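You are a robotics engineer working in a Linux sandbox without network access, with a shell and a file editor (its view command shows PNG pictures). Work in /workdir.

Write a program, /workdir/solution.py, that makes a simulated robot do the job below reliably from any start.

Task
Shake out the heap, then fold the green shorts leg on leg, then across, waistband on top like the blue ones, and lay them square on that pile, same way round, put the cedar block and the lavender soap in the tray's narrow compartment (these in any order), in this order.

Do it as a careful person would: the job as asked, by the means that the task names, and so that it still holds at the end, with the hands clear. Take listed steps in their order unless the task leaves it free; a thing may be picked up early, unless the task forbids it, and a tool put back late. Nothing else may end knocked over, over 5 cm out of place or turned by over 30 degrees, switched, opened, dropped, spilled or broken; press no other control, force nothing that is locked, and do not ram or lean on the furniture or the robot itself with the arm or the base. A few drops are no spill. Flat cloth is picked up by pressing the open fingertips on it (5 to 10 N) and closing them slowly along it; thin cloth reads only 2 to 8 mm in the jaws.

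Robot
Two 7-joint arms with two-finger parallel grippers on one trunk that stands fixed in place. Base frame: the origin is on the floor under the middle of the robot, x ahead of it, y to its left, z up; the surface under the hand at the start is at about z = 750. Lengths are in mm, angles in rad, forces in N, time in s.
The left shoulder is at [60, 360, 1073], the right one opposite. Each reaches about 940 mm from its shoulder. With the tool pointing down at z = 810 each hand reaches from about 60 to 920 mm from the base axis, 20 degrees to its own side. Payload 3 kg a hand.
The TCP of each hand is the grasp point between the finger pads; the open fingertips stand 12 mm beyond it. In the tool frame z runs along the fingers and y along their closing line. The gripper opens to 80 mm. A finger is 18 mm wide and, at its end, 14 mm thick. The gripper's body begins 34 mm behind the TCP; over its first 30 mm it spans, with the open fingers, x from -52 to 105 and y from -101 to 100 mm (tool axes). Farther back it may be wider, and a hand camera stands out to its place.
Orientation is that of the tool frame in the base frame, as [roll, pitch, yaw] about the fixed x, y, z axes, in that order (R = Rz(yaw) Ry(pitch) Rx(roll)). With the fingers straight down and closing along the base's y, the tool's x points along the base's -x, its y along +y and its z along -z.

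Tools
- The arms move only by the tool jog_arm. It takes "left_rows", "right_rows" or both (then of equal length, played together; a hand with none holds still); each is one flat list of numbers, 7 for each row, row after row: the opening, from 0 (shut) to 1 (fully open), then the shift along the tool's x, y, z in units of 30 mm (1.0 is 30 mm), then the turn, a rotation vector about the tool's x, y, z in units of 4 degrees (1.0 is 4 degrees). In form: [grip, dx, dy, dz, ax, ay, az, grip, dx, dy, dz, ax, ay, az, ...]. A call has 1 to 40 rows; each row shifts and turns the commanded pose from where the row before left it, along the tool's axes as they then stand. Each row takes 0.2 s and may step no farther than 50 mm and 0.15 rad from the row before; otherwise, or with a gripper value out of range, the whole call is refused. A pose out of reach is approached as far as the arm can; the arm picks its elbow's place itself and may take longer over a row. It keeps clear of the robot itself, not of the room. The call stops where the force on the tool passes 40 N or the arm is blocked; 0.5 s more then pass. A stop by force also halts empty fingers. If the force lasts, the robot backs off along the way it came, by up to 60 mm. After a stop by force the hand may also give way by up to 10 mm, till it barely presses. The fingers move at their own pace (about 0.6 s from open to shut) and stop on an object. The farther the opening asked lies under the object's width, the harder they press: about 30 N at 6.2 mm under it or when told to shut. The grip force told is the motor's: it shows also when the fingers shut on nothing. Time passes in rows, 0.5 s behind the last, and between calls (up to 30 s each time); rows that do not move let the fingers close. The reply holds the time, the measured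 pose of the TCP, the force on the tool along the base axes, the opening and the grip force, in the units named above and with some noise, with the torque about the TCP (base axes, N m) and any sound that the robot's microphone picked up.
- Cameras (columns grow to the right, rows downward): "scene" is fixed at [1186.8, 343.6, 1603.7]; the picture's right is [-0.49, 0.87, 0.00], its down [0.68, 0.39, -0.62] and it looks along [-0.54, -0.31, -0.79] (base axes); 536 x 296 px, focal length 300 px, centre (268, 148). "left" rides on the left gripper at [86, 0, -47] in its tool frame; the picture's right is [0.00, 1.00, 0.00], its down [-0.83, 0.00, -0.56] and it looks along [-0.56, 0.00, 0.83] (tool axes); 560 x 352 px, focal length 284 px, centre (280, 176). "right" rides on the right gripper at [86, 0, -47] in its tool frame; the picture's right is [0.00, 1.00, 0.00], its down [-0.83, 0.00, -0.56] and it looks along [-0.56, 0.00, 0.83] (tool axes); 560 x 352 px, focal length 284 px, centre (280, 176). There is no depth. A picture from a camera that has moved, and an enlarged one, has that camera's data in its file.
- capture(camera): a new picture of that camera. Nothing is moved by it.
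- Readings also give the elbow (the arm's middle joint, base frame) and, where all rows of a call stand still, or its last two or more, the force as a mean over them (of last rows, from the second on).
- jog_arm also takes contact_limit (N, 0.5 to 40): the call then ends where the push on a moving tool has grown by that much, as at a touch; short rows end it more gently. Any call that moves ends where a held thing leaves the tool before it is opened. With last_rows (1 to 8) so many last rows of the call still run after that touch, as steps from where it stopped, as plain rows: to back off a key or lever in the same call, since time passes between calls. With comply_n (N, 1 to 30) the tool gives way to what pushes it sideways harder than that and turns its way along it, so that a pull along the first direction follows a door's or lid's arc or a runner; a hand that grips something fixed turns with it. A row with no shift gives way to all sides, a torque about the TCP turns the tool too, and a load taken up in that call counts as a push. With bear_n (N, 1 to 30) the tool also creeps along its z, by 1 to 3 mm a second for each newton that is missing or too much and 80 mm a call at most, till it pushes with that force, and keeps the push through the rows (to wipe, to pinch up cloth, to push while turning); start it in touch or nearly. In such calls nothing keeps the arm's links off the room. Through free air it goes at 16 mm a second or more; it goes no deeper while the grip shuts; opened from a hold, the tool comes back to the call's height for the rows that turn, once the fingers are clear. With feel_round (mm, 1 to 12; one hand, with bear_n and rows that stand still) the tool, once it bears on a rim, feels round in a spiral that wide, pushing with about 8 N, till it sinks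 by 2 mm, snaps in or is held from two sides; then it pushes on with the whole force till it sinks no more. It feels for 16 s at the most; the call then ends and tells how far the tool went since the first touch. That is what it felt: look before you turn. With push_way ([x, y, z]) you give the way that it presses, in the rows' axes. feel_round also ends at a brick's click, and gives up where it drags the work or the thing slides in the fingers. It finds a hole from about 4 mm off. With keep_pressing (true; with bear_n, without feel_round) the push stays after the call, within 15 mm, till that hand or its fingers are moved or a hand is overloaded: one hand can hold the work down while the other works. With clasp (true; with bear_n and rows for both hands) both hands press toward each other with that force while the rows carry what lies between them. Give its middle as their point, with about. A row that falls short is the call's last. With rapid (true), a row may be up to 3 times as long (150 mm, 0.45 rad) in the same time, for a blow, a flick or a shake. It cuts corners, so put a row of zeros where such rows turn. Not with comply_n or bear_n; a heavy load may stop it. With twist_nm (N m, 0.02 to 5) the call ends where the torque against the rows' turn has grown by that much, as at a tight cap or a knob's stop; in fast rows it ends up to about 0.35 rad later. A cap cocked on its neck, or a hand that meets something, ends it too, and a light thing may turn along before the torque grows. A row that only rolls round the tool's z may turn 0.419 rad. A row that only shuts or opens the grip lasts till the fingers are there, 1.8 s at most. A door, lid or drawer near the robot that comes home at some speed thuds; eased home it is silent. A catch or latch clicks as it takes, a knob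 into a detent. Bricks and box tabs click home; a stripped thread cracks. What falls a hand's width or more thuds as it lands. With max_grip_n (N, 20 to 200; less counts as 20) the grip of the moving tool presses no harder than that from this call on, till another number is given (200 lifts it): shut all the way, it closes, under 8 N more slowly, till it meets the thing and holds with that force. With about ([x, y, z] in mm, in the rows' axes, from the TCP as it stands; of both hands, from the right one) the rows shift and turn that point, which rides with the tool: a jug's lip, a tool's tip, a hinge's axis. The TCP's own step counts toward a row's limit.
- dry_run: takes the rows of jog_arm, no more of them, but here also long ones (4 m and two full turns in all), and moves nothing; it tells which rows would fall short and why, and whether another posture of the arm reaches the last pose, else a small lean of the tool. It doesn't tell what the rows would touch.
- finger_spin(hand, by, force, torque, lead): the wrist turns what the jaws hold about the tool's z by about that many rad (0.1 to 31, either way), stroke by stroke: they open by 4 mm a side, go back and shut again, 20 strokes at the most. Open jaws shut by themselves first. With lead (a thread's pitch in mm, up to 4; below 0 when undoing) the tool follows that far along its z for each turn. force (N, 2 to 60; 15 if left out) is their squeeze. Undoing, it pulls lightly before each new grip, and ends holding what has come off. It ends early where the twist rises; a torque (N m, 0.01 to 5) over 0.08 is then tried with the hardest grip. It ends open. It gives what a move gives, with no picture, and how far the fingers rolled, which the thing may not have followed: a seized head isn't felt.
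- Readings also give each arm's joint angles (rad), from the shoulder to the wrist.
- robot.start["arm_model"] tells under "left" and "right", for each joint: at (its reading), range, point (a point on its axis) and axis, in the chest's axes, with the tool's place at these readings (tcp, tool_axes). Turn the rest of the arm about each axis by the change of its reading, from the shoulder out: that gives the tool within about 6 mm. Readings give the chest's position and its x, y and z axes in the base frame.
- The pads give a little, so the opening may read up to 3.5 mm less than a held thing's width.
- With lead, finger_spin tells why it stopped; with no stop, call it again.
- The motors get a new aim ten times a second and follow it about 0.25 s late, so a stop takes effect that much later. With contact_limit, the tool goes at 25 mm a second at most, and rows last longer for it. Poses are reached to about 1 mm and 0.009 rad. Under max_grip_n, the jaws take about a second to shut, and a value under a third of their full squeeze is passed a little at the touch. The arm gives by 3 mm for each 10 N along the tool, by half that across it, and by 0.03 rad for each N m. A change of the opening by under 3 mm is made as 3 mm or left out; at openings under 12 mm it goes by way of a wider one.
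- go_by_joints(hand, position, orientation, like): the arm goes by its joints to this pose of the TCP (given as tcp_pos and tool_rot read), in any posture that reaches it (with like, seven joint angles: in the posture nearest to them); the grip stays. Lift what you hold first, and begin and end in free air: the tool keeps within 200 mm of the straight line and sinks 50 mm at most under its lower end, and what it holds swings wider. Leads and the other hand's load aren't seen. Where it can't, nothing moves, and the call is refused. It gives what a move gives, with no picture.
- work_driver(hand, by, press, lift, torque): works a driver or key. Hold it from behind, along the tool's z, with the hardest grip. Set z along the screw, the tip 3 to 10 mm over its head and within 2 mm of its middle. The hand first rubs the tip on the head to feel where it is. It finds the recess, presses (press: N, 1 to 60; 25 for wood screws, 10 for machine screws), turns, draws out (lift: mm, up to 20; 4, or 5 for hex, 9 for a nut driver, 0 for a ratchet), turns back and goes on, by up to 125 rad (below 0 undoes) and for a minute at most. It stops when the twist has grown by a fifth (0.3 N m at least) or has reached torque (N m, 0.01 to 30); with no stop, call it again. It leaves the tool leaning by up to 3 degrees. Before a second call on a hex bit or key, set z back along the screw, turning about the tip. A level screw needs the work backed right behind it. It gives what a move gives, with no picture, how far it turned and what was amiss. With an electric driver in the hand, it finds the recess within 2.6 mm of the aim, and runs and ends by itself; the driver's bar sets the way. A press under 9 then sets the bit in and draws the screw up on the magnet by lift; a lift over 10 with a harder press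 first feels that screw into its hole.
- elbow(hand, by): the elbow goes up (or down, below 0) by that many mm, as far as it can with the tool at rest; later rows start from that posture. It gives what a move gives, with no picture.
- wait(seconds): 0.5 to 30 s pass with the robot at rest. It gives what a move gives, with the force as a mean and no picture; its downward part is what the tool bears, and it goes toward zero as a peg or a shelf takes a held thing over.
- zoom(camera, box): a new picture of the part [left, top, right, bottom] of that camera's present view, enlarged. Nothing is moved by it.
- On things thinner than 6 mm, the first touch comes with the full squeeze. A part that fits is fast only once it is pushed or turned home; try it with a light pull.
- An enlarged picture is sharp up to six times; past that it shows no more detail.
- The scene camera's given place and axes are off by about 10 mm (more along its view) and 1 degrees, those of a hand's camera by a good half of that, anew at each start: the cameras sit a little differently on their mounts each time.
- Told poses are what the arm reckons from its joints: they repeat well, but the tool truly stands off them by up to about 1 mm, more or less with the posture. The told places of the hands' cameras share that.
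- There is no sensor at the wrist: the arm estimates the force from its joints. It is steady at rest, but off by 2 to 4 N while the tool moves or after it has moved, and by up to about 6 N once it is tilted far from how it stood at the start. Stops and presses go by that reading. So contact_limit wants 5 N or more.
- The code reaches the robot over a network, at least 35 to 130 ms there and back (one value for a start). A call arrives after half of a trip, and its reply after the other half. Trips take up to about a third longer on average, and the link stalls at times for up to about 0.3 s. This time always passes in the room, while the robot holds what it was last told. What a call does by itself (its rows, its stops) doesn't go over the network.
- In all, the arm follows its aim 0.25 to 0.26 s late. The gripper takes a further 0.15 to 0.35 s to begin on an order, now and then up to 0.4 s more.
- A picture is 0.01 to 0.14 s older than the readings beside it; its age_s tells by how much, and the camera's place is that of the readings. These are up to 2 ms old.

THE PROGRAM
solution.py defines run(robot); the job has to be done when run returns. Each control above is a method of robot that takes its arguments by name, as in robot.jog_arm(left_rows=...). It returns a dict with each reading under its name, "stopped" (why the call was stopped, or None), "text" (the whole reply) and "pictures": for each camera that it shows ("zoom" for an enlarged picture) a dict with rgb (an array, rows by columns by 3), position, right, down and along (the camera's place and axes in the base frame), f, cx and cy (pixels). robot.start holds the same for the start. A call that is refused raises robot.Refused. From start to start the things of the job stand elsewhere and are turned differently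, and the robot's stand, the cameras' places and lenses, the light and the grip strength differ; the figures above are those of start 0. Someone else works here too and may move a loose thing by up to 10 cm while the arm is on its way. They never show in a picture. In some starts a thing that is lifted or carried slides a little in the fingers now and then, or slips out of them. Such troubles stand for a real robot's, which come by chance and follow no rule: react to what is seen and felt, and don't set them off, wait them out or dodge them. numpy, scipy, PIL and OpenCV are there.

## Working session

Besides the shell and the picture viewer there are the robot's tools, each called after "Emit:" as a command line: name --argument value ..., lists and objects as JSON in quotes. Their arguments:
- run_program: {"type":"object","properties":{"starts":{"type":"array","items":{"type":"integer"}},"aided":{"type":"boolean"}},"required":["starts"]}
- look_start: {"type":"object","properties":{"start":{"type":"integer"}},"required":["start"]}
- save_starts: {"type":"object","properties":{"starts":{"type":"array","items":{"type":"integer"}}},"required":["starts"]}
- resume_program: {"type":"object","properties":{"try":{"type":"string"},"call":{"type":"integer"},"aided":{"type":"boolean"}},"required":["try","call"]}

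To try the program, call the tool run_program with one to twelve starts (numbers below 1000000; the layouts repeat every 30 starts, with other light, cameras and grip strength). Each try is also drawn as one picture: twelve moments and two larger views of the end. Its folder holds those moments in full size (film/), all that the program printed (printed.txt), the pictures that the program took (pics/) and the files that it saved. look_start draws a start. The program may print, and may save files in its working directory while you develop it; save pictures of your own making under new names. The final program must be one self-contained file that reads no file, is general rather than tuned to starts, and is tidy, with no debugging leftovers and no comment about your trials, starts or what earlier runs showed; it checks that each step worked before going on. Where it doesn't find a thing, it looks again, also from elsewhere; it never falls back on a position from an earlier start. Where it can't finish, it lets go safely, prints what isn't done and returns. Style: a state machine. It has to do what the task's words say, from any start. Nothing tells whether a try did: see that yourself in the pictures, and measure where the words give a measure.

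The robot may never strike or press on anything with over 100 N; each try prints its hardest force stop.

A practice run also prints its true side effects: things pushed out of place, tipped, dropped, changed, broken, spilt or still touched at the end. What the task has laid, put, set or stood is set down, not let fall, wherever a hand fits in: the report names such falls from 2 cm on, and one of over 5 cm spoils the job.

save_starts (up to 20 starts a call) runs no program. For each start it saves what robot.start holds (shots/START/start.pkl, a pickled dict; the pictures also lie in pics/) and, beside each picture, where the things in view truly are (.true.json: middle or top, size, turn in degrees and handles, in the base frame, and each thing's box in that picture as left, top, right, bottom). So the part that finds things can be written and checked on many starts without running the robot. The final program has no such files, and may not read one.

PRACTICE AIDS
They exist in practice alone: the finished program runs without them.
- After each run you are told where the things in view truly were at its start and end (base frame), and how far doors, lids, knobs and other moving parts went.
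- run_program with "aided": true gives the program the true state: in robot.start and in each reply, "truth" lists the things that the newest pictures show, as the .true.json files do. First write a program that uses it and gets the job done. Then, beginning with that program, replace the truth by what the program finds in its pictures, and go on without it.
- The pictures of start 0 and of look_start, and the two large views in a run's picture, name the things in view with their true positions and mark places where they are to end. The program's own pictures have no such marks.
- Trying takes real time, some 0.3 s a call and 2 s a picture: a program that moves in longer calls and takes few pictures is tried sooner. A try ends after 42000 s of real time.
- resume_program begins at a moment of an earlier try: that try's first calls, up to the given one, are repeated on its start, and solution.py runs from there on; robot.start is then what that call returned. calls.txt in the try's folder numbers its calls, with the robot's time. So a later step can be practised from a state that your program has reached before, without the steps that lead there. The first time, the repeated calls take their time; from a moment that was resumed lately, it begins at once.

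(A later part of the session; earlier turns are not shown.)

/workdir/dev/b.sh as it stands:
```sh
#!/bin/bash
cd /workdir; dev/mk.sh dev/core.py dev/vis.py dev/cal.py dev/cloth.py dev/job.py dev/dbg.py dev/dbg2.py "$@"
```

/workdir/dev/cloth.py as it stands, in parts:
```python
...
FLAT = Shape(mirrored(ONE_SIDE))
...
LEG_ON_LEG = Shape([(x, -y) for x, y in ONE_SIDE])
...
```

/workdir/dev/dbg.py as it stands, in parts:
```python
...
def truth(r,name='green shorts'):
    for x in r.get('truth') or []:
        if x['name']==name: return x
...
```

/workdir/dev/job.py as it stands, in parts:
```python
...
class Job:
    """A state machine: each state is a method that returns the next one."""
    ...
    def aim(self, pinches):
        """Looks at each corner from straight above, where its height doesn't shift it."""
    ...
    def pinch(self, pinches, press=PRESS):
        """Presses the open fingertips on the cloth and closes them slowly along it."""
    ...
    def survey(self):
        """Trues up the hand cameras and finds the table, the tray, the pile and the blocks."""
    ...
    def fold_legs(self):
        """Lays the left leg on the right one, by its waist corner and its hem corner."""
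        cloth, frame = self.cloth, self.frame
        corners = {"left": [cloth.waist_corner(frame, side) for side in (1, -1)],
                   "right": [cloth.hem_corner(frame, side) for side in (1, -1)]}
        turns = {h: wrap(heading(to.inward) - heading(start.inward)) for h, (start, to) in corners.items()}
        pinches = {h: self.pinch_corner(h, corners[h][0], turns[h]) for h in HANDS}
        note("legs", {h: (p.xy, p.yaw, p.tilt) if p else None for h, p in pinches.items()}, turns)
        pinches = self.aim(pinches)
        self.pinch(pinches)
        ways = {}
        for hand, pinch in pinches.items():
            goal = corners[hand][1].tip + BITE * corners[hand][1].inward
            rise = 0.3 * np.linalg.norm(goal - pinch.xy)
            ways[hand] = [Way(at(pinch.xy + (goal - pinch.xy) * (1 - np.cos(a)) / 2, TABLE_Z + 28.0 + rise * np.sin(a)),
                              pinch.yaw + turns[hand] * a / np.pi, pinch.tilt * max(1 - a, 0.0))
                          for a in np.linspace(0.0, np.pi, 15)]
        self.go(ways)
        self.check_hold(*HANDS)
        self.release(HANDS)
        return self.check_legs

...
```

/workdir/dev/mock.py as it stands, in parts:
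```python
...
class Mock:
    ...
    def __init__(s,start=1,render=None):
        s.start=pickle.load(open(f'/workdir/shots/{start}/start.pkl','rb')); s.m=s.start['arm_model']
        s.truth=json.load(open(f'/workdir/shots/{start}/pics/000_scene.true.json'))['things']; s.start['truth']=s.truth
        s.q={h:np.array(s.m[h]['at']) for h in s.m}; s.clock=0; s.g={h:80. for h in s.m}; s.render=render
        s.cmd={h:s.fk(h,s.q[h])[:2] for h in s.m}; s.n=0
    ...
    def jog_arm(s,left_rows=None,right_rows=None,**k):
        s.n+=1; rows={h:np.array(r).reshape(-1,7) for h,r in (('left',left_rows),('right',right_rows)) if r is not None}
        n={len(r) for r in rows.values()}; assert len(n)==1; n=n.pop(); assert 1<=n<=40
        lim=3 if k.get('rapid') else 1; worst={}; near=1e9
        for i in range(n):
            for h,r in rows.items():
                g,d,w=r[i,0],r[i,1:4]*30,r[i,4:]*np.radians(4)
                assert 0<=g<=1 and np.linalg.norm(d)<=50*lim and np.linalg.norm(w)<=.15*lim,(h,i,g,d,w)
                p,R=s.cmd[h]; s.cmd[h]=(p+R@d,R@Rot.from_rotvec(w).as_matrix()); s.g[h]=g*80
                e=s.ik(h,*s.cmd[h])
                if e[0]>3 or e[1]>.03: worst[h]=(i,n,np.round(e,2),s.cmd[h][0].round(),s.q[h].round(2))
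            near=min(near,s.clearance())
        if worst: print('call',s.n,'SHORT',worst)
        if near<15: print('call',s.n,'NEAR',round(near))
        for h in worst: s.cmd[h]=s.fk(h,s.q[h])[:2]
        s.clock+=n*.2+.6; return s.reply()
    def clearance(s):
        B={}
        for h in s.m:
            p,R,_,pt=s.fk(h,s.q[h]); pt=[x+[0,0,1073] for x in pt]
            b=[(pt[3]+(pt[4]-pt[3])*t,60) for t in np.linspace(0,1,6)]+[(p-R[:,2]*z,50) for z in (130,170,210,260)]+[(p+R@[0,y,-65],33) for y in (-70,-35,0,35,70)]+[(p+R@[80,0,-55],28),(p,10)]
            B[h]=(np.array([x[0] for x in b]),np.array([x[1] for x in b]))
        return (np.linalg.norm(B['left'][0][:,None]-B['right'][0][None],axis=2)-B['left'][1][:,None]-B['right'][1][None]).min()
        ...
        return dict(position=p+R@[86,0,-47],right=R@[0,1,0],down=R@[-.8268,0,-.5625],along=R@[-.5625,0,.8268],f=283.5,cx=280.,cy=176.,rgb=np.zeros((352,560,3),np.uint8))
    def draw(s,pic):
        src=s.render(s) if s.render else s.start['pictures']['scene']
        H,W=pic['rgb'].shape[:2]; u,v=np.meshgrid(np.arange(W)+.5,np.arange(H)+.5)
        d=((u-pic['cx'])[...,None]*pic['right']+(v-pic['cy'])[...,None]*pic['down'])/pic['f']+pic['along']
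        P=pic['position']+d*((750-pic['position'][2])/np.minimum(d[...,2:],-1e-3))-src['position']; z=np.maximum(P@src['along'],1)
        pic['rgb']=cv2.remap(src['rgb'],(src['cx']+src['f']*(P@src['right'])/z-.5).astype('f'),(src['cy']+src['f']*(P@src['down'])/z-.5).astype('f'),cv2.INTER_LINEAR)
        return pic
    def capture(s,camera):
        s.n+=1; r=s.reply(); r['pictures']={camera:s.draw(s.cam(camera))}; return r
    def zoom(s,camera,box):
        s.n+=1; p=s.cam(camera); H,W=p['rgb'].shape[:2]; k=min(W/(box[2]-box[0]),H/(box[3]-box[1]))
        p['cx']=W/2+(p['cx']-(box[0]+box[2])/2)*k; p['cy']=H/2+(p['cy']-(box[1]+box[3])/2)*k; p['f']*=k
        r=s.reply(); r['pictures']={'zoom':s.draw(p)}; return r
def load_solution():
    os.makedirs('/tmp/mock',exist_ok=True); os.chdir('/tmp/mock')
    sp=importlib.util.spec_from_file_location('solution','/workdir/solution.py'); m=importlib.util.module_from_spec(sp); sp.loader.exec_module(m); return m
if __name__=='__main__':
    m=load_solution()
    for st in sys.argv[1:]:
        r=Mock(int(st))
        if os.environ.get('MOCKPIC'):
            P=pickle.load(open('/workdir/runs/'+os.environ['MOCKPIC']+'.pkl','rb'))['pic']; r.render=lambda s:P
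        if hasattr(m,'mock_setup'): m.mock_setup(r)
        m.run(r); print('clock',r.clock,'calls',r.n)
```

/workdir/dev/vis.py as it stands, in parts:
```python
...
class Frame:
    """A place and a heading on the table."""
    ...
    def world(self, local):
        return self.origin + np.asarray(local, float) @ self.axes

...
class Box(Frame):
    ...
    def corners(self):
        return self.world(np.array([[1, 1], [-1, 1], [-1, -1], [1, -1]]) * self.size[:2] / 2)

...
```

```bash
cd /workdir; python3 - <<'E'
s=open('dev/job.py').read()
s=s.replace("        pinches = self.aim(pinches)\n        self.pinch(pinches)\n        ways = {}","        pinches.update(self.aim({\"left\": pinches[\"left\"]}))\n        self.pinch(pinches)\n        ways = {}")
open('dev/job.py','w').write(s)
s=open('dev/mock.py').read()
a=s.index("    def draw(s,pic):"); b=s.index("    def capture(")
s=s[:a]+'''    def draw(s,pic):
        im=np.full(pic['rgb'].shape,(90,50,25),np.uint8); T={}
        for t in s.truth[::-1]: T[t['name']]=t
        def fill(P,z,c):
            P=np.c_[np.array(P,float)[:,:2],np.broadcast_to(z,len(P))]
            P=np.vstack([np.linspace(a,b,30) for a,b in zip(P,np.roll(P,-1,0))])-pic['position']; d=P@pic['along']; P=P[d>25]; d=d[d>25]
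            if len(d)>2: cv2.fillPoly(im,[np.clip(np.c_[pic['cx']+pic['f']*(P@pic['right'])/d-.5,pic['cy']+pic['f']*(P@pic['down'])/d-.5]*16,-3e5,3e5).astype(np.int32)],c,cv2.LINE_AA,4)
        def rect(t,size=None,off=(0,0)):
            a=np.radians(t['yaw']); R=np.array([[np.cos(a),np.sin(a)],[-np.sin(a),np.cos(a)]])
            return np.array(t['centre'][:2])+(np.array([[1,1],[-1,1],[-1,-1],[1,-1]])*np.array(size or t['size'][:2])/2+off)@R
        dx=50*(s.no==23); fill([[340+dx,502-dx],[340+dx,-800],[1100,-800],[1100,502-dx]],750,(150,148,143))
        fill(rect(T['pine linen tray']),774,(225,195,130))
        fill(rect(max([t for t in s.truth if 'blue' in t['name']],key=lambda t:t['centre'][2]),(285,265),(-14,0)),786,(60,65,95))
        for n,c in(('cedar block',(205,130,85)),('lavender soap',(185,150,195))):
            for z in np.linspace(750,T[n]['foot_top_z'][1],8): fill(rect(T[n]),z,c)
        P=s.poly() if s.poly else None
        if P is not None: fill(P[0],P[1],(70,100,70))
        pic['rgb']=im; return pic
'''+s[b:]
s=s.replace("s.render=render","s.poly=None; s.no=start")
a=s.index("        if os.environ.get('MOCKPIC')"); b=s.index("        if hasattr(m,'mock_setup')")
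s=s[:a]+s[b:]
s=s.replace("s.g[h]=g*80","s.g[h]=g*80 if g>0 else s.shut()").replace("    def clearance(s):","    def shut(s): return 4.\n    def clearance(s):")
s=s.replace("if near<15: print('call',s.n,'NEAR',round(near))","if near<15: print('call',s.n,'NEAR',round(near),[s.cmd[h][0].round() for h in s.m])")
open('dev/mock.py','w').write(s)
E
cat > dev/e8m.py <<'E'

JOB=[]
def mock_setup(r):
    r.start['pictures']={}
    def poly():
        j=JOB[0]; t=j.arms.tag
        if j.tray is None: return None
        f=Frame([j.near+480,j.tray.corners()[:,1].max()+320],0)
        if t in('look','fold_legs'): return f.world(FLAT.corners),755
        if t in('check_legs',): return f.world(LEG_ON_LEG.corners),755
        if t in('check_pile',): return j.pile.world([[0,0],[0,-190],[-265,-270],[-265,0]]),800
    r.poly=poly
def run(robot):
    job=Job(robot); JOB[:]=[job]; A=job.arms; A.tag='survey'; job.survey(); A.tag='look'
    job.variant=(0.,18.,8.); job.held='waist'
    job.run(job.look,lambda j,n: n in('let_go','take_pair'))
E
dev/b.sh dev/e8m.py; python3 dev/mock.py 1; cut -c1-250 /tmp/mock/log.txt | sed 's/ | .*//; s/f(0 0 0)//g; s/np.float64//g; s/array//g'
```

```text
clock 12.600000000000001 calls 13
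[1 1.8s 0r] survey L(600 215 1152) g80.0  R(600 -437 1098) g80.0 
[2] capture left survey
[3] capture right survey
[4 3.6s 0r] survey L(649 110 1116) g80.0  R(666 -330 1086) g80.0 
[5] capture left survey
[6] capture right survey
[7 6.4s 0r] survey L(453 190 1264) g80.0  R(534 -340 1126) g80.0 
[8] capture left survey
[9] capture right survey
ROOM {'mount': {'left': [-1.145, -0.987, 0.723, -0.094, 0.096, -0.068], 'right': [0.142, 0.674, 0.279, 0.135, -0.013, -0.065]}, 'near': 340.0, 'left': 504.0, 'tray': [555.5, -355.0, 0.0], 'pile': [686.5, -244.0, 0.0], 'blocks': {'cedar block': [776.9
[10 9.2s 2r] look L(670 185 1262) g80.0  R(534 -340 1126) g80.0 
[11] capture left look
  # flat 1.381 [819.4 185.2] -0.019 219712.0
  # legs {'left': (([797.1, 359.6]), (41.63339265486858), ([0., 0.])), 'right': (([378.8, 441. ]), (236.04075503133936), ([19.6, 29. ]))} {'left': -84.08135422683256, 'right': 88.16890394690154}
[12 12.6s 2r] fold_legs L(868 423 917) g76.0  R(534 -340 1126) g80.0 
[13] capture left fold_legs
  # MISHAP the corner is no longer there
```

```bash
cd /workdir; wc -l dev/*.py; cat dev/core.py
```

```text
    70 dev/cal.py
    47 dev/chain.py
    22 dev/chopt.py
    21 dev/chopt2.py
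   197 dev/cloth.py
    28 dev/col.py
    25 dev/col2.py
   264 dev/core.py
    25 dev/dbg.py
    30 dev/dbg2.py
    29 dev/e1.py
    30 dev/e2.py
   105 dev/e3.py
    37 dev/e4.py
    14 dev/e5.py
    13 dev/e6.py
    32 dev/e7.py
     7 dev/e8.py
    16 dev/e8m.py
   462 dev/job.py
   110 dev/lib0.py
    94 dev/mock.py
    12 dev/mont.py
    26 dev/show.py
    10 dev/t.py
    12 dev/t2.py
     6 dev/t3.py
    20 dev/tcal.py
    15 dev/tile.py
    18 dev/troom.py
     9 dev/v1.py
     6 dev/v2.py
    21 dev/v3.py
     7 dev/v4.py
    22 dev/v5.py
   164 dev/vis.py
  2026 total
import cv2
import numpy as np
from scipy import ndimage, optimize
from scipy.spatial import cKDTree
from scipy.spatial.transform import Rotation

HANDS = ("left", "right")
SIDE = {"left": 1.0, "right": -1.0}
OTHER = {"left": "right", "right": "left"}
SHOULDER = {"left": np.array([60.0, 360.0, 1073.0]), "right": np.array([60.0, -360.0, 1073.0])}
TABLE_Z = 750.0
TIP = 12.0                 # the fingertips stand this far beyond the TCP
WRIST_BACK = 207.0         # from the TCP back to the wrist, along the tool
WRIST_OFFSET = 88.0        # from the tool's axis to the wrist's centre
WRIST_REACH = 695.0        # shoulder to wrist centre, with a margin
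WRIST_NEAR = 275.0         # the same with the elbow folded
CAMERA_AT = np.array([86.0, 0.0, -47.0])
CAMERA_AXES = np.array([[0.0, 1.0, 0.0], [-0.8268, 0.0, -0.5625], [-0.5625, 0.0, 0.8268]]).T
UP = np.array([0.0, 0.0, 1.0])
UPRIGHT = np.zeros(2)

TRAY = np.array([340.0, 440.0, 24.0])
TRAY_FLOOR = 6.0
NARROW_AT = 169.0          # from the tray's middle to that of its narrow compartment
PILE_Z = TABLE_Z + 36.0
FOLDED = np.array([265.0, 285.0])
BLOCKS = {"cedar block": ("cedar", (70.0, 40.0, 22.0)), "lavender soap": ("soap", (66.0, 42.0, 24.0))}


# ---------------------------------------------------------------- geometry

def unit(v):
    v = np.asarray(v, float)
    return v / max(np.linalg.norm(v), 1e-9)


def heading(v):
    return float(np.degrees(np.arctan2(v[1], v[0])))


def direction(degrees):
    return np.array([np.cos(np.radians(degrees)), np.sin(np.radians(degrees))])


def wrap(degrees, period=360.0):
    return (degrees + period / 2) % period - period / 2


def left_of(v):
    return np.array([-v[1], v[0]])


def at(xy, z):
    return np.array([xy[0], xy[1], z], float)


def turn(axis, degrees):
    return Rotation.from_rotvec(unit(axis) * np.radians(degrees)).as_matrix()


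def down(yaw):
    """Fingers down. At yaw 0 they close along y and the camera is on the robot's side."""
    return turn(UP, yaw) @ np.diag([-1.0, 1.0, -1.0])


def tip_toward(rot, way, degrees):
    """Swings the fingers toward a level direction."""
    return turn([way[1], -way[0], 0.0], degrees) @ rot


def wrist_state(hand, pos, rot):
    """Distance from the shoulder to the wrist's centre, and the roll of the last joint."""
    back = SHOULDER[hand] - (pos - WRIST_BACK * rot[:, 2])
    inward = unit(back - rot[:, 2] * (back @ rot[:, 2]))
    roll = np.degrees(np.arctan2(-np.cross(inward, rot[:, 0]) @ rot[:, 2], inward @ rot[:, 0]))
    return np.linalg.norm(back - WRIST_OFFSET * inward), wrap(SIDE[hand] * roll + 45.0) - 45.0


def within_reach(hand, pos, rot):
    """The orientation, leaned outward or inward just as far as it takes to reach the position."""
    outward = unit((pos - SHOULDER[hand])[:2])
    if wrist_state(hand, pos, rot)[0] < WRIST_NEAR:
        outward = -outward
    best = None
    for lean in np.arange(0.0, 71.0, 1.0):
        leaned = tip_toward(rot, outward, lean)
        stretch = wrist_state(hand, pos, leaned)[0]
        excess = max(stretch - WRIST_REACH, WRIST_NEAR - stretch)
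        if excess <= 0.0:
            return leaned
        if best is None or excess < best[0]:
            best = excess, leaned
    return best[1]


def camera_pose(eye, target, yaw):
    """Tool pose that puts a hand's camera at the eye, looking at the target."""
    along = unit(np.asarray(target, float) - eye)
    right = at(direction(yaw + 90.0), 0.0)
    right = unit(right - along * (right @ along))
    rot = np.stack([right, np.cross(along, right), along], 1) @ CAMERA_AXES.T
    rot = Rotation.from_matrix(rot).as_matrix()
    return np.asarray(eye, float) - rot @ CAMERA_AT, rot


def project(pic, points):
    rel = np.asarray(points, float) - pic["position"]
    depth = np.maximum(rel @ pic["along"], 1.0)
    return np.stack([pic["cx"] + pic["f"] * (rel @ pic["right"]) / depth,
                     pic["cy"] + pic["f"] * (rel @ pic["down"]) / depth], -1)


def unproject(pic, pixels, z):
    pixels = np.asarray(pixels, float)
    ray = ((pixels[..., :1] - pic["cx"]) * pic["right"]
           + (pixels[..., 1:] - pic["cy"]) * pic["down"]) / pic["f"] + pic["along"]
    return pic["position"] + ray * ((z - pic["position"][2]) / ray[..., 2:])


# ---------------------------------------------------------------- the arms

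class Way:
    """A waypoint of one hand. What is left out stays as it was."""

    def __init__(self, pos=None, yaw=None, tilt=None, grip=None):
        self.pos, self.yaw, self.tilt, self.grip = pos, yaw, tilt, grip


def tilt_toward(way, degrees):
    """A tilt: the level vector toward which the fingers swing, as long as the angle."""
    return unit(way[:2]) * degrees


def orientation(yaw, tilt):
    angle = np.linalg.norm(tilt)
    return tip_toward(down(yaw), tilt, angle) if angle > 1e-6 else down(yaw)


def yaw_and_tilt(hand, pos, rot):
    """Splits an orientation into a tilt and the yaw on the wrist's own side of its limits."""
    angle = np.degrees(np.arccos(np.clip(-rot[2, 2], -1.0, 1.0)))
    tilt = tilt_toward(rot[:2, 2], angle)
    upright = tip_toward(rot, tilt, -angle) if angle > 1e-6 else rot
    return wrist_yaw(hand, pos, heading(-upright[:2, 0])), tilt


def wrist_yaw(hand, pos, yaw):
    middle = heading(pos - SHOULDER[hand]) - 45.0 * SIDE[hand]
    return middle + wrap(yaw - middle)


class Arms:
    """Both arms, moved through waypoints in the base frame."""

    def __init__(self, robot):
        self.robot = robot
        self.last = robot.start
        self.grip = {h: self.gap(h) / 80.0 if self.gap(h) > 15.0 else 0.0 for h in HANDS}
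        self.grip = {h: min(g, 1.0) for h, g in self.grip.items()}
        self.aim = {h: (self.pos(h), self.rot(h)) for h in HANDS}
        self.wish = {h: yaw_and_tilt(h, *self.aim[h]) for h in HANDS}

    def pos(self, hand):
        return np.array(self.last[hand + "_tcp_pos"], float)

    def rot(self, hand):
        return Rotation.from_euler("xyz", self.last[hand + "_tool_rot"]).as_matrix()

    def gap(self, hand):
        return float(self.last[hand + "_finger_gap"])

    def force(self, hand):
        return np.array(self.last[hand + "_force"], float)

    def call(self, name, **arguments):
        reply = getattr(self.robot, name)(**arguments)
        if "left_tcp_pos" in reply:
            self.last = reply
        return reply

    def picture(self, camera):
        return self.call("capture", camera=camera)["pictures"][camera]

    def zoom(self, camera, box):
        return self.call("zoom", camera=camera, box=[int(v) for v in box])["pictures"]["zoom"]

    def rows(self, hand, track):
        pos, rot = self.aim[hand]
        rows = []
        for next_pos, next_rot, grip in track:
            shift = rot.T @ (next_pos - pos) / 30.0
            spin = Rotation.from_matrix(rot.T @ next_rot).as_rotvec() / np.radians(4.0)
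            rows += [float(v) for v in (grip, *shift, *spin)]
            pos, rot = next_pos, next_rot
        return rows

    def play(self, tracks, **options):
        """Plays tracks of (position, orientation, grip). True if all hands got to their ends."""
        length = len(next(iter(tracks.values())))
        for first in range(0, length, 40):
            parts = {h: track[first:first + 40] for h, track in tracks.items()}
            reply = self.call("jog_arm", **{h + "_rows": self.rows(h, p) for h, p in parts.items()},
                              **options)
            arrived = not reply["stopped"]
            for hand, part in parts.items():
                pos, rot, self.grip[hand] = part[-1]
                there = (np.linalg.norm(self.pos(hand) - pos) < 12.0
                         and Rotation.from_matrix(rot.T @ self.rot(hand)).magnitude() < 0.08)
                if there and not reply["stopped"] and "bear_n" not in options:
                    self.aim[hand] = pos, rot
                else:
                    self.aim[hand] = self.pos(hand), self.rot(hand)
                    if not there and "bear_n" not in options:
                        self.wish[hand] = yaw_and_tilt(hand, *self.aim[hand])
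                        arrived = False
            if not arrived:
                return False
        return True

    def plan(self, ways, step, spin):
        state = {h: (self.aim[h][0], *self.wish[h], self.grip[h]) for h in ways}
        tracks = {h: [] for h in ways}
        for leg in zip(*ways.values()):
            goal = {h: tuple(old if new is None else new for old, new in
                             zip(state[h], (w.pos, w.yaw, w.tilt, w.grip))) for h, w in zip(ways, leg)}
            before = {h: tracks[h][-1][1] if tracks[h] else self.aim[h][1] for h in ways}
            count = max(max(np.linalg.norm(np.asarray(goal[h][0]) - state[h][0]) / step,
                            np.hypot(goal[h][1] - state[h][1],
                                     np.linalg.norm(goal[h][2] - state[h][2])) / spin)
                        for h in ways)
            count = max(int(np.ceil(count - 1e-6)), 1)
            samples = {h: [self.sample(h, state[h], goal[h], (i + 1) / count) for i in range(count)]
                       for h in ways}
            for i in range(count):
                swing = max(np.degrees(Rotation.from_matrix(before[h].T @ samples[h][i][1]).magnitude())
                            for h in ways)
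                pieces = max(int(np.ceil(swing / (spin + 0.3))), 1)
                for h in ways:
                    start = tracks[h][-1][0] if tracks[h] else self.aim[h][0]
                    pos, rot, grip = samples[h][i]
                    twist = Rotation.from_matrix(before[h].T @ rot).as_rotvec()
                    tracks[h] += [(start + (pos - start) * t,
                                   before[h] @ Rotation.from_rotvec(twist * t).as_matrix(), grip)
                                  for t in np.arange(1, pieces + 1) / pieces]
                    before[h] = rot
            state = goal
        for h in ways:
            self.wish[h] = state[h][1], np.asarray(state[h][2], float)
        return tracks

    @staticmethod
    def sample(hand, start, goal, t):
        pos, yaw, tilt = (a + (np.asarray(b, float) - a) * t for a, b in zip(start[:3], goal[:3]))
        return pos, within_reach(hand, pos, orientation(yaw, tilt)), goal[3]

    def move(self, ways, step=48.0, hold=0, **options):
        """Moves the named hands together, each through its own list of waypoints."""
        ways = {h: w if isinstance(w, list) else [w] for h, w in ways.items()}
        longest = max(len(w) for w in ways.values())
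        ways = {h: w + [Way()] * (longest - len(w)) for h, w in ways.items()}
        if step > 49.0:
            options["rapid"] = True
        tracks = self.plan(ways, step, 17.0 if step > 49.0 else 8.0)
        return self.play({h: t + t[-1:] * hold for h, t in tracks.items()}, **options)
```

```bash
cd /workdir; cat dev/vis.py dev/cal.py
```

```text
# ---------------------------------------------------------------- seeing

class Map:
    """A grid on a level plane; rows run along x, columns along y."""

    def __init__(self, x0, x1, y0, y1, cell):
        self.origin, self.cell = np.array([x0, y0], float), float(cell)
        self.xy = np.stack(np.meshgrid(np.arange(x0, x1, cell), np.arange(y0, y1, cell), indexing="ij"), -1)

    def view(self, pic, layer, z, outside=0.0):
        """A layer of the picture as it lies on the plane at height z."""
        points = np.concatenate([self.xy, np.full(self.xy.shape[:2] + (1,), z)], -1)
        pixels = (project(pic, points) - 0.5).astype(np.float32)
        return cv2.remap(layer, pixels[..., 0], pixels[..., 1], cv2.INTER_LINEAR,
                         borderMode=cv2.BORDER_CONSTANT, borderValue=outside)

    def outline(self, mask):
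        contours = cv2.findContours(mask.astype(np.uint8), cv2.RETR_EXTERNAL, cv2.CHAIN_APPROX_NONE)[0]
        return self.origin + max(contours, key=cv2.contourArea)[:, 0, ::-1] * self.cell

    def area(self, mask):
        return mask.sum() * self.cell ** 2

    def opened(self, mask, width):
        size = int(width / self.cell) | 1
        return cv2.morphologyEx(mask.astype(np.uint8), cv2.MORPH_OPEN, np.ones((size, size), np.uint8)) > 0


class Frame:
    """A place and a heading on the table."""

    def __init__(self, origin, yaw):
        self.origin, self.yaw = np.array(origin[:2], float), float(yaw)
        self.axes = np.stack([direction(yaw), direction(yaw + 90.0)])

    def world(self, local):
        return self.origin + np.asarray(local, float) @ self.axes

    def local(self, world):
        return (np.asarray(world, float)[..., :2] - self.origin) @ self.axes.T


class Box(Frame):
    """A box that stands on the table; its size is along its heading, across it and up."""

    def __init__(self, origin, yaw, size):
        super().__init__(origin, yaw)
        self.size = np.array(size, float)

    def corners(self):
        return self.world(np.array([[1, 1], [-1, 1], [-1, -1], [1, -1]]) * self.size[:2] / 2)

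    def distance(self, points):
        return np.linalg.norm(np.maximum(abs(self.local(points)) - self.size[:2] / 2, 0.0), axis=-1)


def colours(pic):
    """Log ratios green/red and green/blue, and log brightness, each relative to the grey table."""
    logs = np.log(cv2.GaussianBlur(pic["rgb"].astype(np.float32), (0, 0), 0.7) + 6.0)
    layers = np.dstack([logs[..., 1] - logs[..., 0], logs[..., 1] - logs[..., 2], logs[..., 1]])
    some = layers[::4, ::4].reshape(-1, 3)
    grey = some[(abs(some[:, 0] + 0.02) < 0.1) & (abs(some[:, 1] - 0.06) < 0.12) & (some[:, 2] > 4.4)]
    table = np.median(grey, 0) if len(grey) > 200 else np.array([-0.02, 0.07, 5.0])
    return layers - table.astype(np.float32)


def likeness(pic, stuff):
    """Above zero where the picture has that stuff's colour, in warm light or in cool."""
    red, blue, light = np.moveaxis(colours(pic), -1, 0)
    green, warm = 0.6 * red + 0.4 * blue, blue - red
    tests = {"green": (green - 0.07, red + 0.01),
             "blue": (-warm - 0.17, -0.3 - light, 0.03 - green),
             "pine": (warm + 0.35 * light - 0.15,),
             "cedar": (warm - 0.25, warm + 0.3 * light - 0.24, 0.01 - green, light + 2.2),
             "soap": (-green - 0.06, 0.14 - warm, light + 1.4),
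             "table": (0.38 - warm, light + 1.15)}
    return np.min(tests[stuff], 0)


def largest(mask):
    labels, count = ndimage.label(mask)
    if count == 0:
        return mask
    return labels == 1 + np.argmax(np.bincount(labels.ravel())[1:])


def coloured(grid, pic, stuff, z):
    return grid.opened(grid.view(pic, likeness(pic, stuff), z, -1.0) > 0, 5.0)


def cloth_mask(grid, pic, z):
    return ndimage.binary_fill_holes(largest(coloured(grid, pic, "green", z)))


def rectangle(points):
    """The smallest rectangle round the points, headed within 45 degrees of the base's x."""
    yaw = wrap(cv2.minAreaRect(points.astype(np.float32))[2], 90.0)
    frame = Frame([0.0, 0.0], yaw)
    low, high = frame.local(points).min(0), frame.local(points).max(0)
    return Box(frame.world((low + high) / 2), yaw, [*(high - low), 0.0])


def find_table(pic):
    """The x of the table's near edge and the y of its left edge."""
    grid = Map(220, 900, -100, 760, 2)
    top = largest(grid.opened(coloured(grid, pic, "table", TABLE_Z), 30.0))
    if grid.area(top) < 1e5:
        return None
    near = np.percentile(np.argmax(top, 0)[top.sum(0) > 100], 25)
    left = np.percentile((top.shape[1] - np.argmax(top[:, ::-1], 1))[top.sum(1) > 100], 75)
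    return grid.origin + np.array([near, left]) * grid.cell


def find_tray(pic, near):
    grid = Map(near + 4, near + 620, -820, 60, 1.5)
    z = TABLE_Z + TRAY[2]
    wood = grid.view(pic, likeness(pic, "pine"), z, -1.0) > 0
    filled = ndimage.binary_fill_holes(wood | coloured(grid, pic, "blue", z) | coloured(grid, pic, "green", z))
    tray = largest(grid.opened(filled, 8.0))
    for _ in range(2):
        if grid.area(tray) < 0.7 * TRAY[0] * TRAY[1]:
            return None
        whole = rectangle(grid.outline(largest(grid.opened(tray, 150.0))))
        tray &= whole.distance(grid.xy) < 4.0
    seen = rectangle(grid.outline(tray))
    if np.abs(seen.size[:2] - TRAY[:2]).max() > 22.0:
        return None
    return Box(seen.origin, seen.yaw, TRAY)


def find_pile(pic, tray):
    """The top pair's frame: at the corner of its waistband and its middle fold, x toward the waistband."""
    grid = Map(tray.origin[0] - 220, tray.origin[0] + 220, tray.origin[1] - 270, tray.origin[1] + 270, 1)
    blue = largest(coloured(grid, pic, "blue", PILE_Z) & (tray.distance(grid.xy) == 0))
    if grid.area(blue) < 0.6 * FOLDED[0] * FOLDED[1]:
        return None
    seen = rectangle(grid.outline(blue))
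    return Frame(seen.world(seen.size[:2] / 2), seen.yaw)


def find_block(pic, name, grid, allowed, floor=TABLE_Z, tolerance=6.0):
    """Fits the block's box to each patch of its colour and returns the best fit, if it is good."""
    size = np.array(BLOCKS[name][1])
    labels, count = ndimage.label(coloured(grid, pic, BLOCKS[name][0], floor + size[2]) & allowed)
    ways = np.stack([direction(a) for a in range(0, 360, 10)], 1)
    eye, shrink = pic["position"][:2], 1.0 - size[2] / (pic["position"][2] - floor)
    best = (tolerance, None)
    for patch in (labels == n + 1 for n in range(count)):
        if not 0.6 < grid.area(patch) / (size[0] * size[1]) < 2.6:
            continue
        outline = grid.outline(patch)
        extent = (outline @ ways).max(0)

        def misfit(pose):
            top = Box(pose[:2], pose[2], size).corners()
            return (np.vstack([top, eye + (top - eye) * shrink]) @ ways).max(0) - 1.0 - extent

        for yaw in (0.0, 45.0, 90.0, 135.0):
            fit = optimize.least_squares(misfit, [*outline.mean(0), yaw], loss="soft_l1", f_scale=2.0)
            if np.std(fit.fun) + 0.4 * abs(np.mean(fit.fun)) < best[0]:
                best = np.std(fit.fun) + 0.4 * abs(np.mean(fit.fun)), Box(fit.x[:2], fit.x[2], size)
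    return best[1]


def remounted(pic, error):
    """The picture with its camera shifted (mm) and turned (degrees) in the camera's own axes."""
    axes = np.stack([pic["right"], pic["down"], pic["along"]], 1).astype(float)
    turned = axes @ Rotation.from_rotvec(np.radians(error[3:])).as_matrix()
    return dict(pic, position=pic["position"] + axes @ error[:3],
                right=turned[:, 0], down=turned[:, 1], along=turned[:, 2])


def rays(pic, pixels):
    ways = unproject(pic, pixels, TABLE_Z) - pic["position"]
    return ways / np.linalg.norm(ways, axis=-1, keepdims=True)


def common_marks(first, second):
    """Pixels of the same marks in two pictures, matched in their views from above."""
    grid = Map(330, 960, -680, 380, 1.5)
    views, seen = [], True
    for pic in (first, second):
        light = np.log(pic["rgb"].astype(np.float32).mean(2) + 15.0)
        clear = np.ones_like(light)
        clear[int(0.82 * len(clear)):] = 0.0
        view = grid.view(pic, light, TABLE_Z + 15.0)
        views.append(cv2.GaussianBlur(view, (0, 0), 1.0) - cv2.GaussianBlur(view, (0, 0), 6.0))
        seen = seen & (grid.view(pic, clear, TABLE_Z + 15.0) > 0.99)
    half, search = 10, 20
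    seen = ndimage.binary_erosion(seen, np.ones((1, 2 * half + 15)))
    seen = ndimage.binary_erosion(seen, np.ones((2 * half + 15, 1)))
    seen[:half + search], seen[-half - search - 1:] = False, False
    seen[:, :half + search], seen[:, -half - search - 1:] = False, False
    spots = cv2.goodFeaturesToTrack(views[0], 250, 0.004, 9, mask=seen.astype(np.uint8), blockSize=9)
    pairs = []
    for col, row in [] if spots is None else spots[:, 0].astype(int):
        patch, field = (view[row - r:row + r + 1, col - r:col + r + 1]
                        for view, r in zip(views, (half, half + search)))
        score = cv2.matchTemplate(field, patch, cv2.TM_CCOEFF_NORMED)
        i, j = np.unravel_index(np.argmax(score), score.shape)
        if score[i, j] < 0.75 or min(i, j) < 3 or max(i, j) > 2 * search - 3:
            continue
        rivals = score.copy()
        rivals[i - 3:i + 4, j - 3:j + 4] = -1.0
        if rivals.max() < score[i, j] - 0.06:
            peak = [k + 0.5 * (a - c) / (a - 2 * b + c) for k, (a, b, c) in
                    ((i, score[i - 1:i + 2, j]), (j, score[i, j - 1:j + 2]))]
            pairs.append([(row, col), np.add((row - search, col - search), peak)])
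    xy = grid.origin + np.reshape(pairs, (-1, 2, 2)) * grid.cell
    points = np.concatenate([xy, np.full((len(xy), 2, 1), TABLE_Z + 15.0)], 2)
    return project(first, points[:, 0]), project(second, points[:, 1])


def mount_errors(views):
    """How each hand's camera sits off its told place: rays to the same mark have to meet."""
    links = [(a, b, *common_marks(views[a][1], views[b][1]))
             for a in range(len(views)) for b in range(a)]
    spread = np.tile([4.0, 4.0, 4.0, 0.5, 0.5, 0.5], 2)

    def misfit(errors):
        pics = [remounted(pic, errors.reshape(2, 6)[HANDS.index(hand)]) for hand, pic in views]
        misses = [errors / spread]
        for a, b, here, there in links:
            normal = np.cross(rays(pics[a], here), rays(pics[b], there))
            normal /= np.maximum(np.linalg.norm(normal, axis=1, keepdims=True), 0.05)
            misses.append(normal @ (pics[a]["position"] - pics[b]["position"]))
        return np.concatenate(misses)

    errors = np.zeros(12)
    for scale in (5.0, 1.0):
        errors = optimize.least_squares(misfit, errors, loss="cauchy", f_scale=scale, x_scale=spread).x
    return dict(zip(HANDS, errors.reshape(2, 6)))
```

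```bash
cd /workdir; cat dev/cloth.py
```

```text
# ---------------------------------------------------------------- the shorts

def mirrored(half):
    return half + [(x, -y) for x, y in half[::-1] if y]


class Shape:
    """An outline of the shorts: the origin is the middle of the waist, the legs point to -x."""

    def __init__(self, corners):
        self.corners = np.array(corners, float)
        edges = zip(self.corners, np.roll(self.corners, -1, 0))
        self.outline = np.vstack([np.linspace(a, b, int(np.linalg.norm(b - a) / 2), False) for a, b in edges])
        self.tree = cKDTree(self.outline)
        moments = cv2.moments(self.corners.astype(np.float32))
        self.area = moments["m00"]
        self.middle = np.array([moments["m10"], moments["m01"]]) / self.area


WAIST, HEM, LENGTH = 195.0, 277.0, 462.0
ONE_SIDE = [(0, 0), (0, WAIST), (-40, WAIST + 2), (-130, 236), (-260, 266), (-LENGTH, HEM), (-442, 33), (-265, 14),
            (-250, 0)]
FLAT = Shape(mirrored(ONE_SIDE))
STRADDLED = Shape(mirrored([(0, 0), (0, WAIST), (-45, 200), (-190, 270), (-345, 290), (-240, 0)]))
LEG_ON_LEG = Shape([(x, -y) for x, y in ONE_SIDE])


class Corner:
    """A tip of the cloth's outline and the way into the cloth from there."""

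    def __init__(self, tip, inward):
        self.tip, self.inward = np.array(tip, float), unit(inward)


class Cloth:
    """The shorts as they lie, seen from above."""

    def __init__(self, grid, mask):
        self.points = grid.xy[mask]
        self.outline = grid.outline(mask)
        self.area = grid.area(mask)
        self.cell = grid.cell
        self.sparse = grid.xy[::3, ::3][mask[::3, ::3]]

    def around(self, point, radius):
        return self.points[np.linalg.norm(self.points - point, axis=1) < radius]

    def corner_at(self, tip):
        return Corner(tip, self.around(tip, 50.0).mean(0) - tip)

    def corner(self, outward, near=None, radius=80.0):
        """The outline's farthest tip in a direction, within the radius if a place is named."""
        outline = self.outline
        if near is not None:
            distance = np.linalg.norm(outline - near, axis=1)
            outline = outline[distance < max(radius, distance.min() + 20.0)]
        reach = outline @ unit(outward)
        best = outline[np.argmax(reach)]
        level = (reach > reach.max() - 3.0) & (np.linalg.norm(outline - best, axis=1) < 30.0)
        return self.corner_at(outline[level].mean(0))

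    def tips(self):
        """The outline's corners, the sharpest first."""
        outline = self.outline[::3]
        fullness = np.array([(np.linalg.norm(self.sparse - p, axis=1) < 45.0).sum() for p in outline])
        fullness = fullness * (3 * self.cell) ** 2 / (np.pi * 45.0 ** 2)
        tips = []
        for i in np.argsort(fullness):
            if fullness[i] < 0.45 and all(np.linalg.norm(outline[i] - t.tip) > 70.0 for t in tips):
                tips.append(self.corner_at(outline[i]))
        return tips

    def fit(self, shape):
        """The mean gap between the shape's outline and the cloth's at their best match, and that frame."""
        tree, seen, drawn = cKDTree(self.outline), self.outline[::7], shape.outline[::7]

        def frame(pose):
            return Frame(pose[:2] - Frame([0.0, 0.0], pose[2]).world(shape.middle), wrap(pose[2]))

        def gaps(pose):
            placed = frame(pose)
            return np.concatenate([shape.tree.query(placed.local(seen))[0], tree.query(placed.world(drawn))[0]])

        poses = [np.array([*self.sparse.mean(0), yaw]) for yaw in range(0, 360, 10)]
        means = np.array([gaps(pose).mean() for pose in poses])
        lows = [i for i in np.argsort(means) if means[i] <= min(means[i - 1], means[(i + 1) % 36])]
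        fits = [optimize.least_squares(gaps, poses[i], loss="soft_l1", f_scale=10.0, x_scale=[1.0, 1.0, 0.2],
                                       max_nfev=12) for i in lows[:3]]
        best = min(fits, key=lambda fit: fit.fun.mean())
        return best.fun.mean(), frame(best.x)

    def waist_corner(self, frame, side):
        return self.corner(np.array([1.0, 0.75 * side]) @ frame.axes, frame.world([0.0, WAIST * side]))

    def hem_corner(self, frame, side):
        return self.corner(np.array([-1.0, side]) @ frame.axes, frame.world([-LENGTH, HEM * side]))


def find_cloth(pic, grid, least=8000.0, z=TABLE_Z + 5.0):
    mask = cloth_mask(grid, pic, z)
    return Cloth(grid, mask) if grid.area(mask) > least else None


def hanging_length(pic, hand_pos):
    """How far the cloth reaches down from the hand, in a picture taken from the side."""
    rows, columns = np.nonzero(largest(ndimage.binary_opening(likeness(pic, "green") > 0, iterations=2)))
    if len(rows) < 500:
        return None
    ways = ((columns[:, None] - pic["cx"]) * pic["right"] + (rows[:, None] - pic["cy"]) * pic["down"]
            + pic["f"] * pic["along"])
    toward = unit((hand_pos - pic["position"])[:2])
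    depth = (hand_pos - pic["position"])[:2] @ toward / np.maximum(ways[:, :2] @ toward, 1.0)
    return hand_pos[2] - np.percentile(pic["position"][2] + depth * ways[:, 2], 0.1)


# ---------------------------------------------------------------- grasps

BODY = np.array([[x, y, -34.0] for x in (-52, 0, 45) for y in (-100, -50, 0, 50, 100)]
                + [[105.0, y, -34.0] for y in (-25, 25)])


def clearance(pos, rot, opening, obstacles):
    """The least gap from the gripper's body to the table and from body or fingers to an obstacle."""
    fingers = [[x, s * (opening / 2 + y), TIP] for x in (-9, 9) for s in (-1, 1) for y in (0, 16)]
    points = pos + np.vstack([BODY, fingers]) @ rot.T
    heights = points[:, 2] - TABLE_Z
    return min([heights[:len(BODY)].min()]
               + [np.hypot(box.distance(points), np.maximum(heights - box.size[2], 0.0)).min()
                  for box in obstacles])


def attainable(hand, pos, rot):
    stretch, roll = wrist_state(hand, pos, rot)
    return WRIST_NEAR < stretch < WRIST_REACH and -198.0 < roll < 108.0


class Pinch:
    """Where and how a hand stands to pinch up cloth."""

    def __init__(self, xy, yaw, lean, opening, floor):
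        self.xy, self.yaw, self.opening = np.array(xy, float), yaw, opening
        self.tilt = direction(yaw) * lean
        self.rot = orientation(yaw, self.tilt)
        self.pos = at(xy, floor + 9.0 * abs(np.sin(np.radians(lean)))) - self.rot[:, 2] * TIP


def plan_pinch(hand, xy, closing, obstacles, later=0.0, leeway=90.0, opening=76.0, floor=TABLE_Z,
               facing=None):
    """The most upright pinch that closes near the given heading and leaves room for a later turn."""
    azimuth = heading(at(xy, 0.0) - SHOULDER[hand])
    options = []
    for off in np.arange(-leeway, leeway + 1.0, 10.0):
        for flip in (90.0, -90.0):
            yaw = wrist_yaw(hand, at(xy, 0.0), closing + off + flip)
            strain = max(abs(yaw + t - azimuth + 45.0 * SIDE[hand]) for t in (0.0, later))
            for lean in (0, 5, -5, 10, -10, 14, -15, -20, -25, -30, -35, -40):
                cost = 0.6 * abs(off) + abs(lean) + 0.04 * strain + max(strain - 135.0, 0.0)
                if facing is not None and abs(wrap(yaw - facing)) > 100.0:
                    cost += 20.0
                options.append((cost, yaw, lean))
    for _, yaw, lean in sorted(options):
        pinch = Pinch(xy, yaw, lean, opening, floor)
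        if attainable(hand, pinch.pos, pinch.rot) and clearance(pinch.pos, pinch.rot, opening, obstacles) > 6.0:
            return pinch
    return None


class Carry:
    """How the right hand takes a block, and how it stands to set it down."""

    def __init__(self, take, put):
        self.take, self.put = take, put


def plan_carry(block, spot, near_block, near_spot):
    """Grips across the block's width if there is room, else across its length."""
    outward = unit(block.origin - SHOULDER["right"][:2])
    options = [(cost + abs(lean) + 3.0 * side, quarter, spare, flip, lean, side, end)
               for cost, quarter, spare in ((0, 0, 24), (8, 0, 16), (25, 90, 14), (40, 0, 10))
               for flip in (0, 180) for end in (90, -90)
               for lean in (0, -10, 10, -20, -30) for side in (0, 4, 8, 12, 16)]
    for _, quarter, spare, flip, lean, side, end in sorted(options):
        opening = min(block.size[0 if quarter else 1] + spare, 80.0)
        pos = at(block.origin, TABLE_Z + TIP + 5.0 + opening / 2 * np.sin(np.radians(side)))
        yaw = wrist_yaw("right", pos, block.yaw + quarter + flip)
        slant = np.array([lean, side * np.sign(direction(yaw + 90.0) @ outward)])
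        take = Way(pos, yaw, slant @ Frame(pos, yaw).axes, opening / 80.0)
        pos = at(spot.origin, pos[2] + TRAY_FLOOR)
        yaw = wrist_yaw("right", pos, spot.yaw + end)
        put = Way(pos, yaw, slant @ Frame(pos, yaw).axes)
        if all(attainable("right", way.pos, orientation(way.yaw, way.tilt))
               and clearance(way.pos, orientation(way.yaw, way.tilt), opening, boxes) > 4.0
               for way, boxes in ((take, near_block), (put, near_spot))):
            return Carry(take, put)
    return None
```

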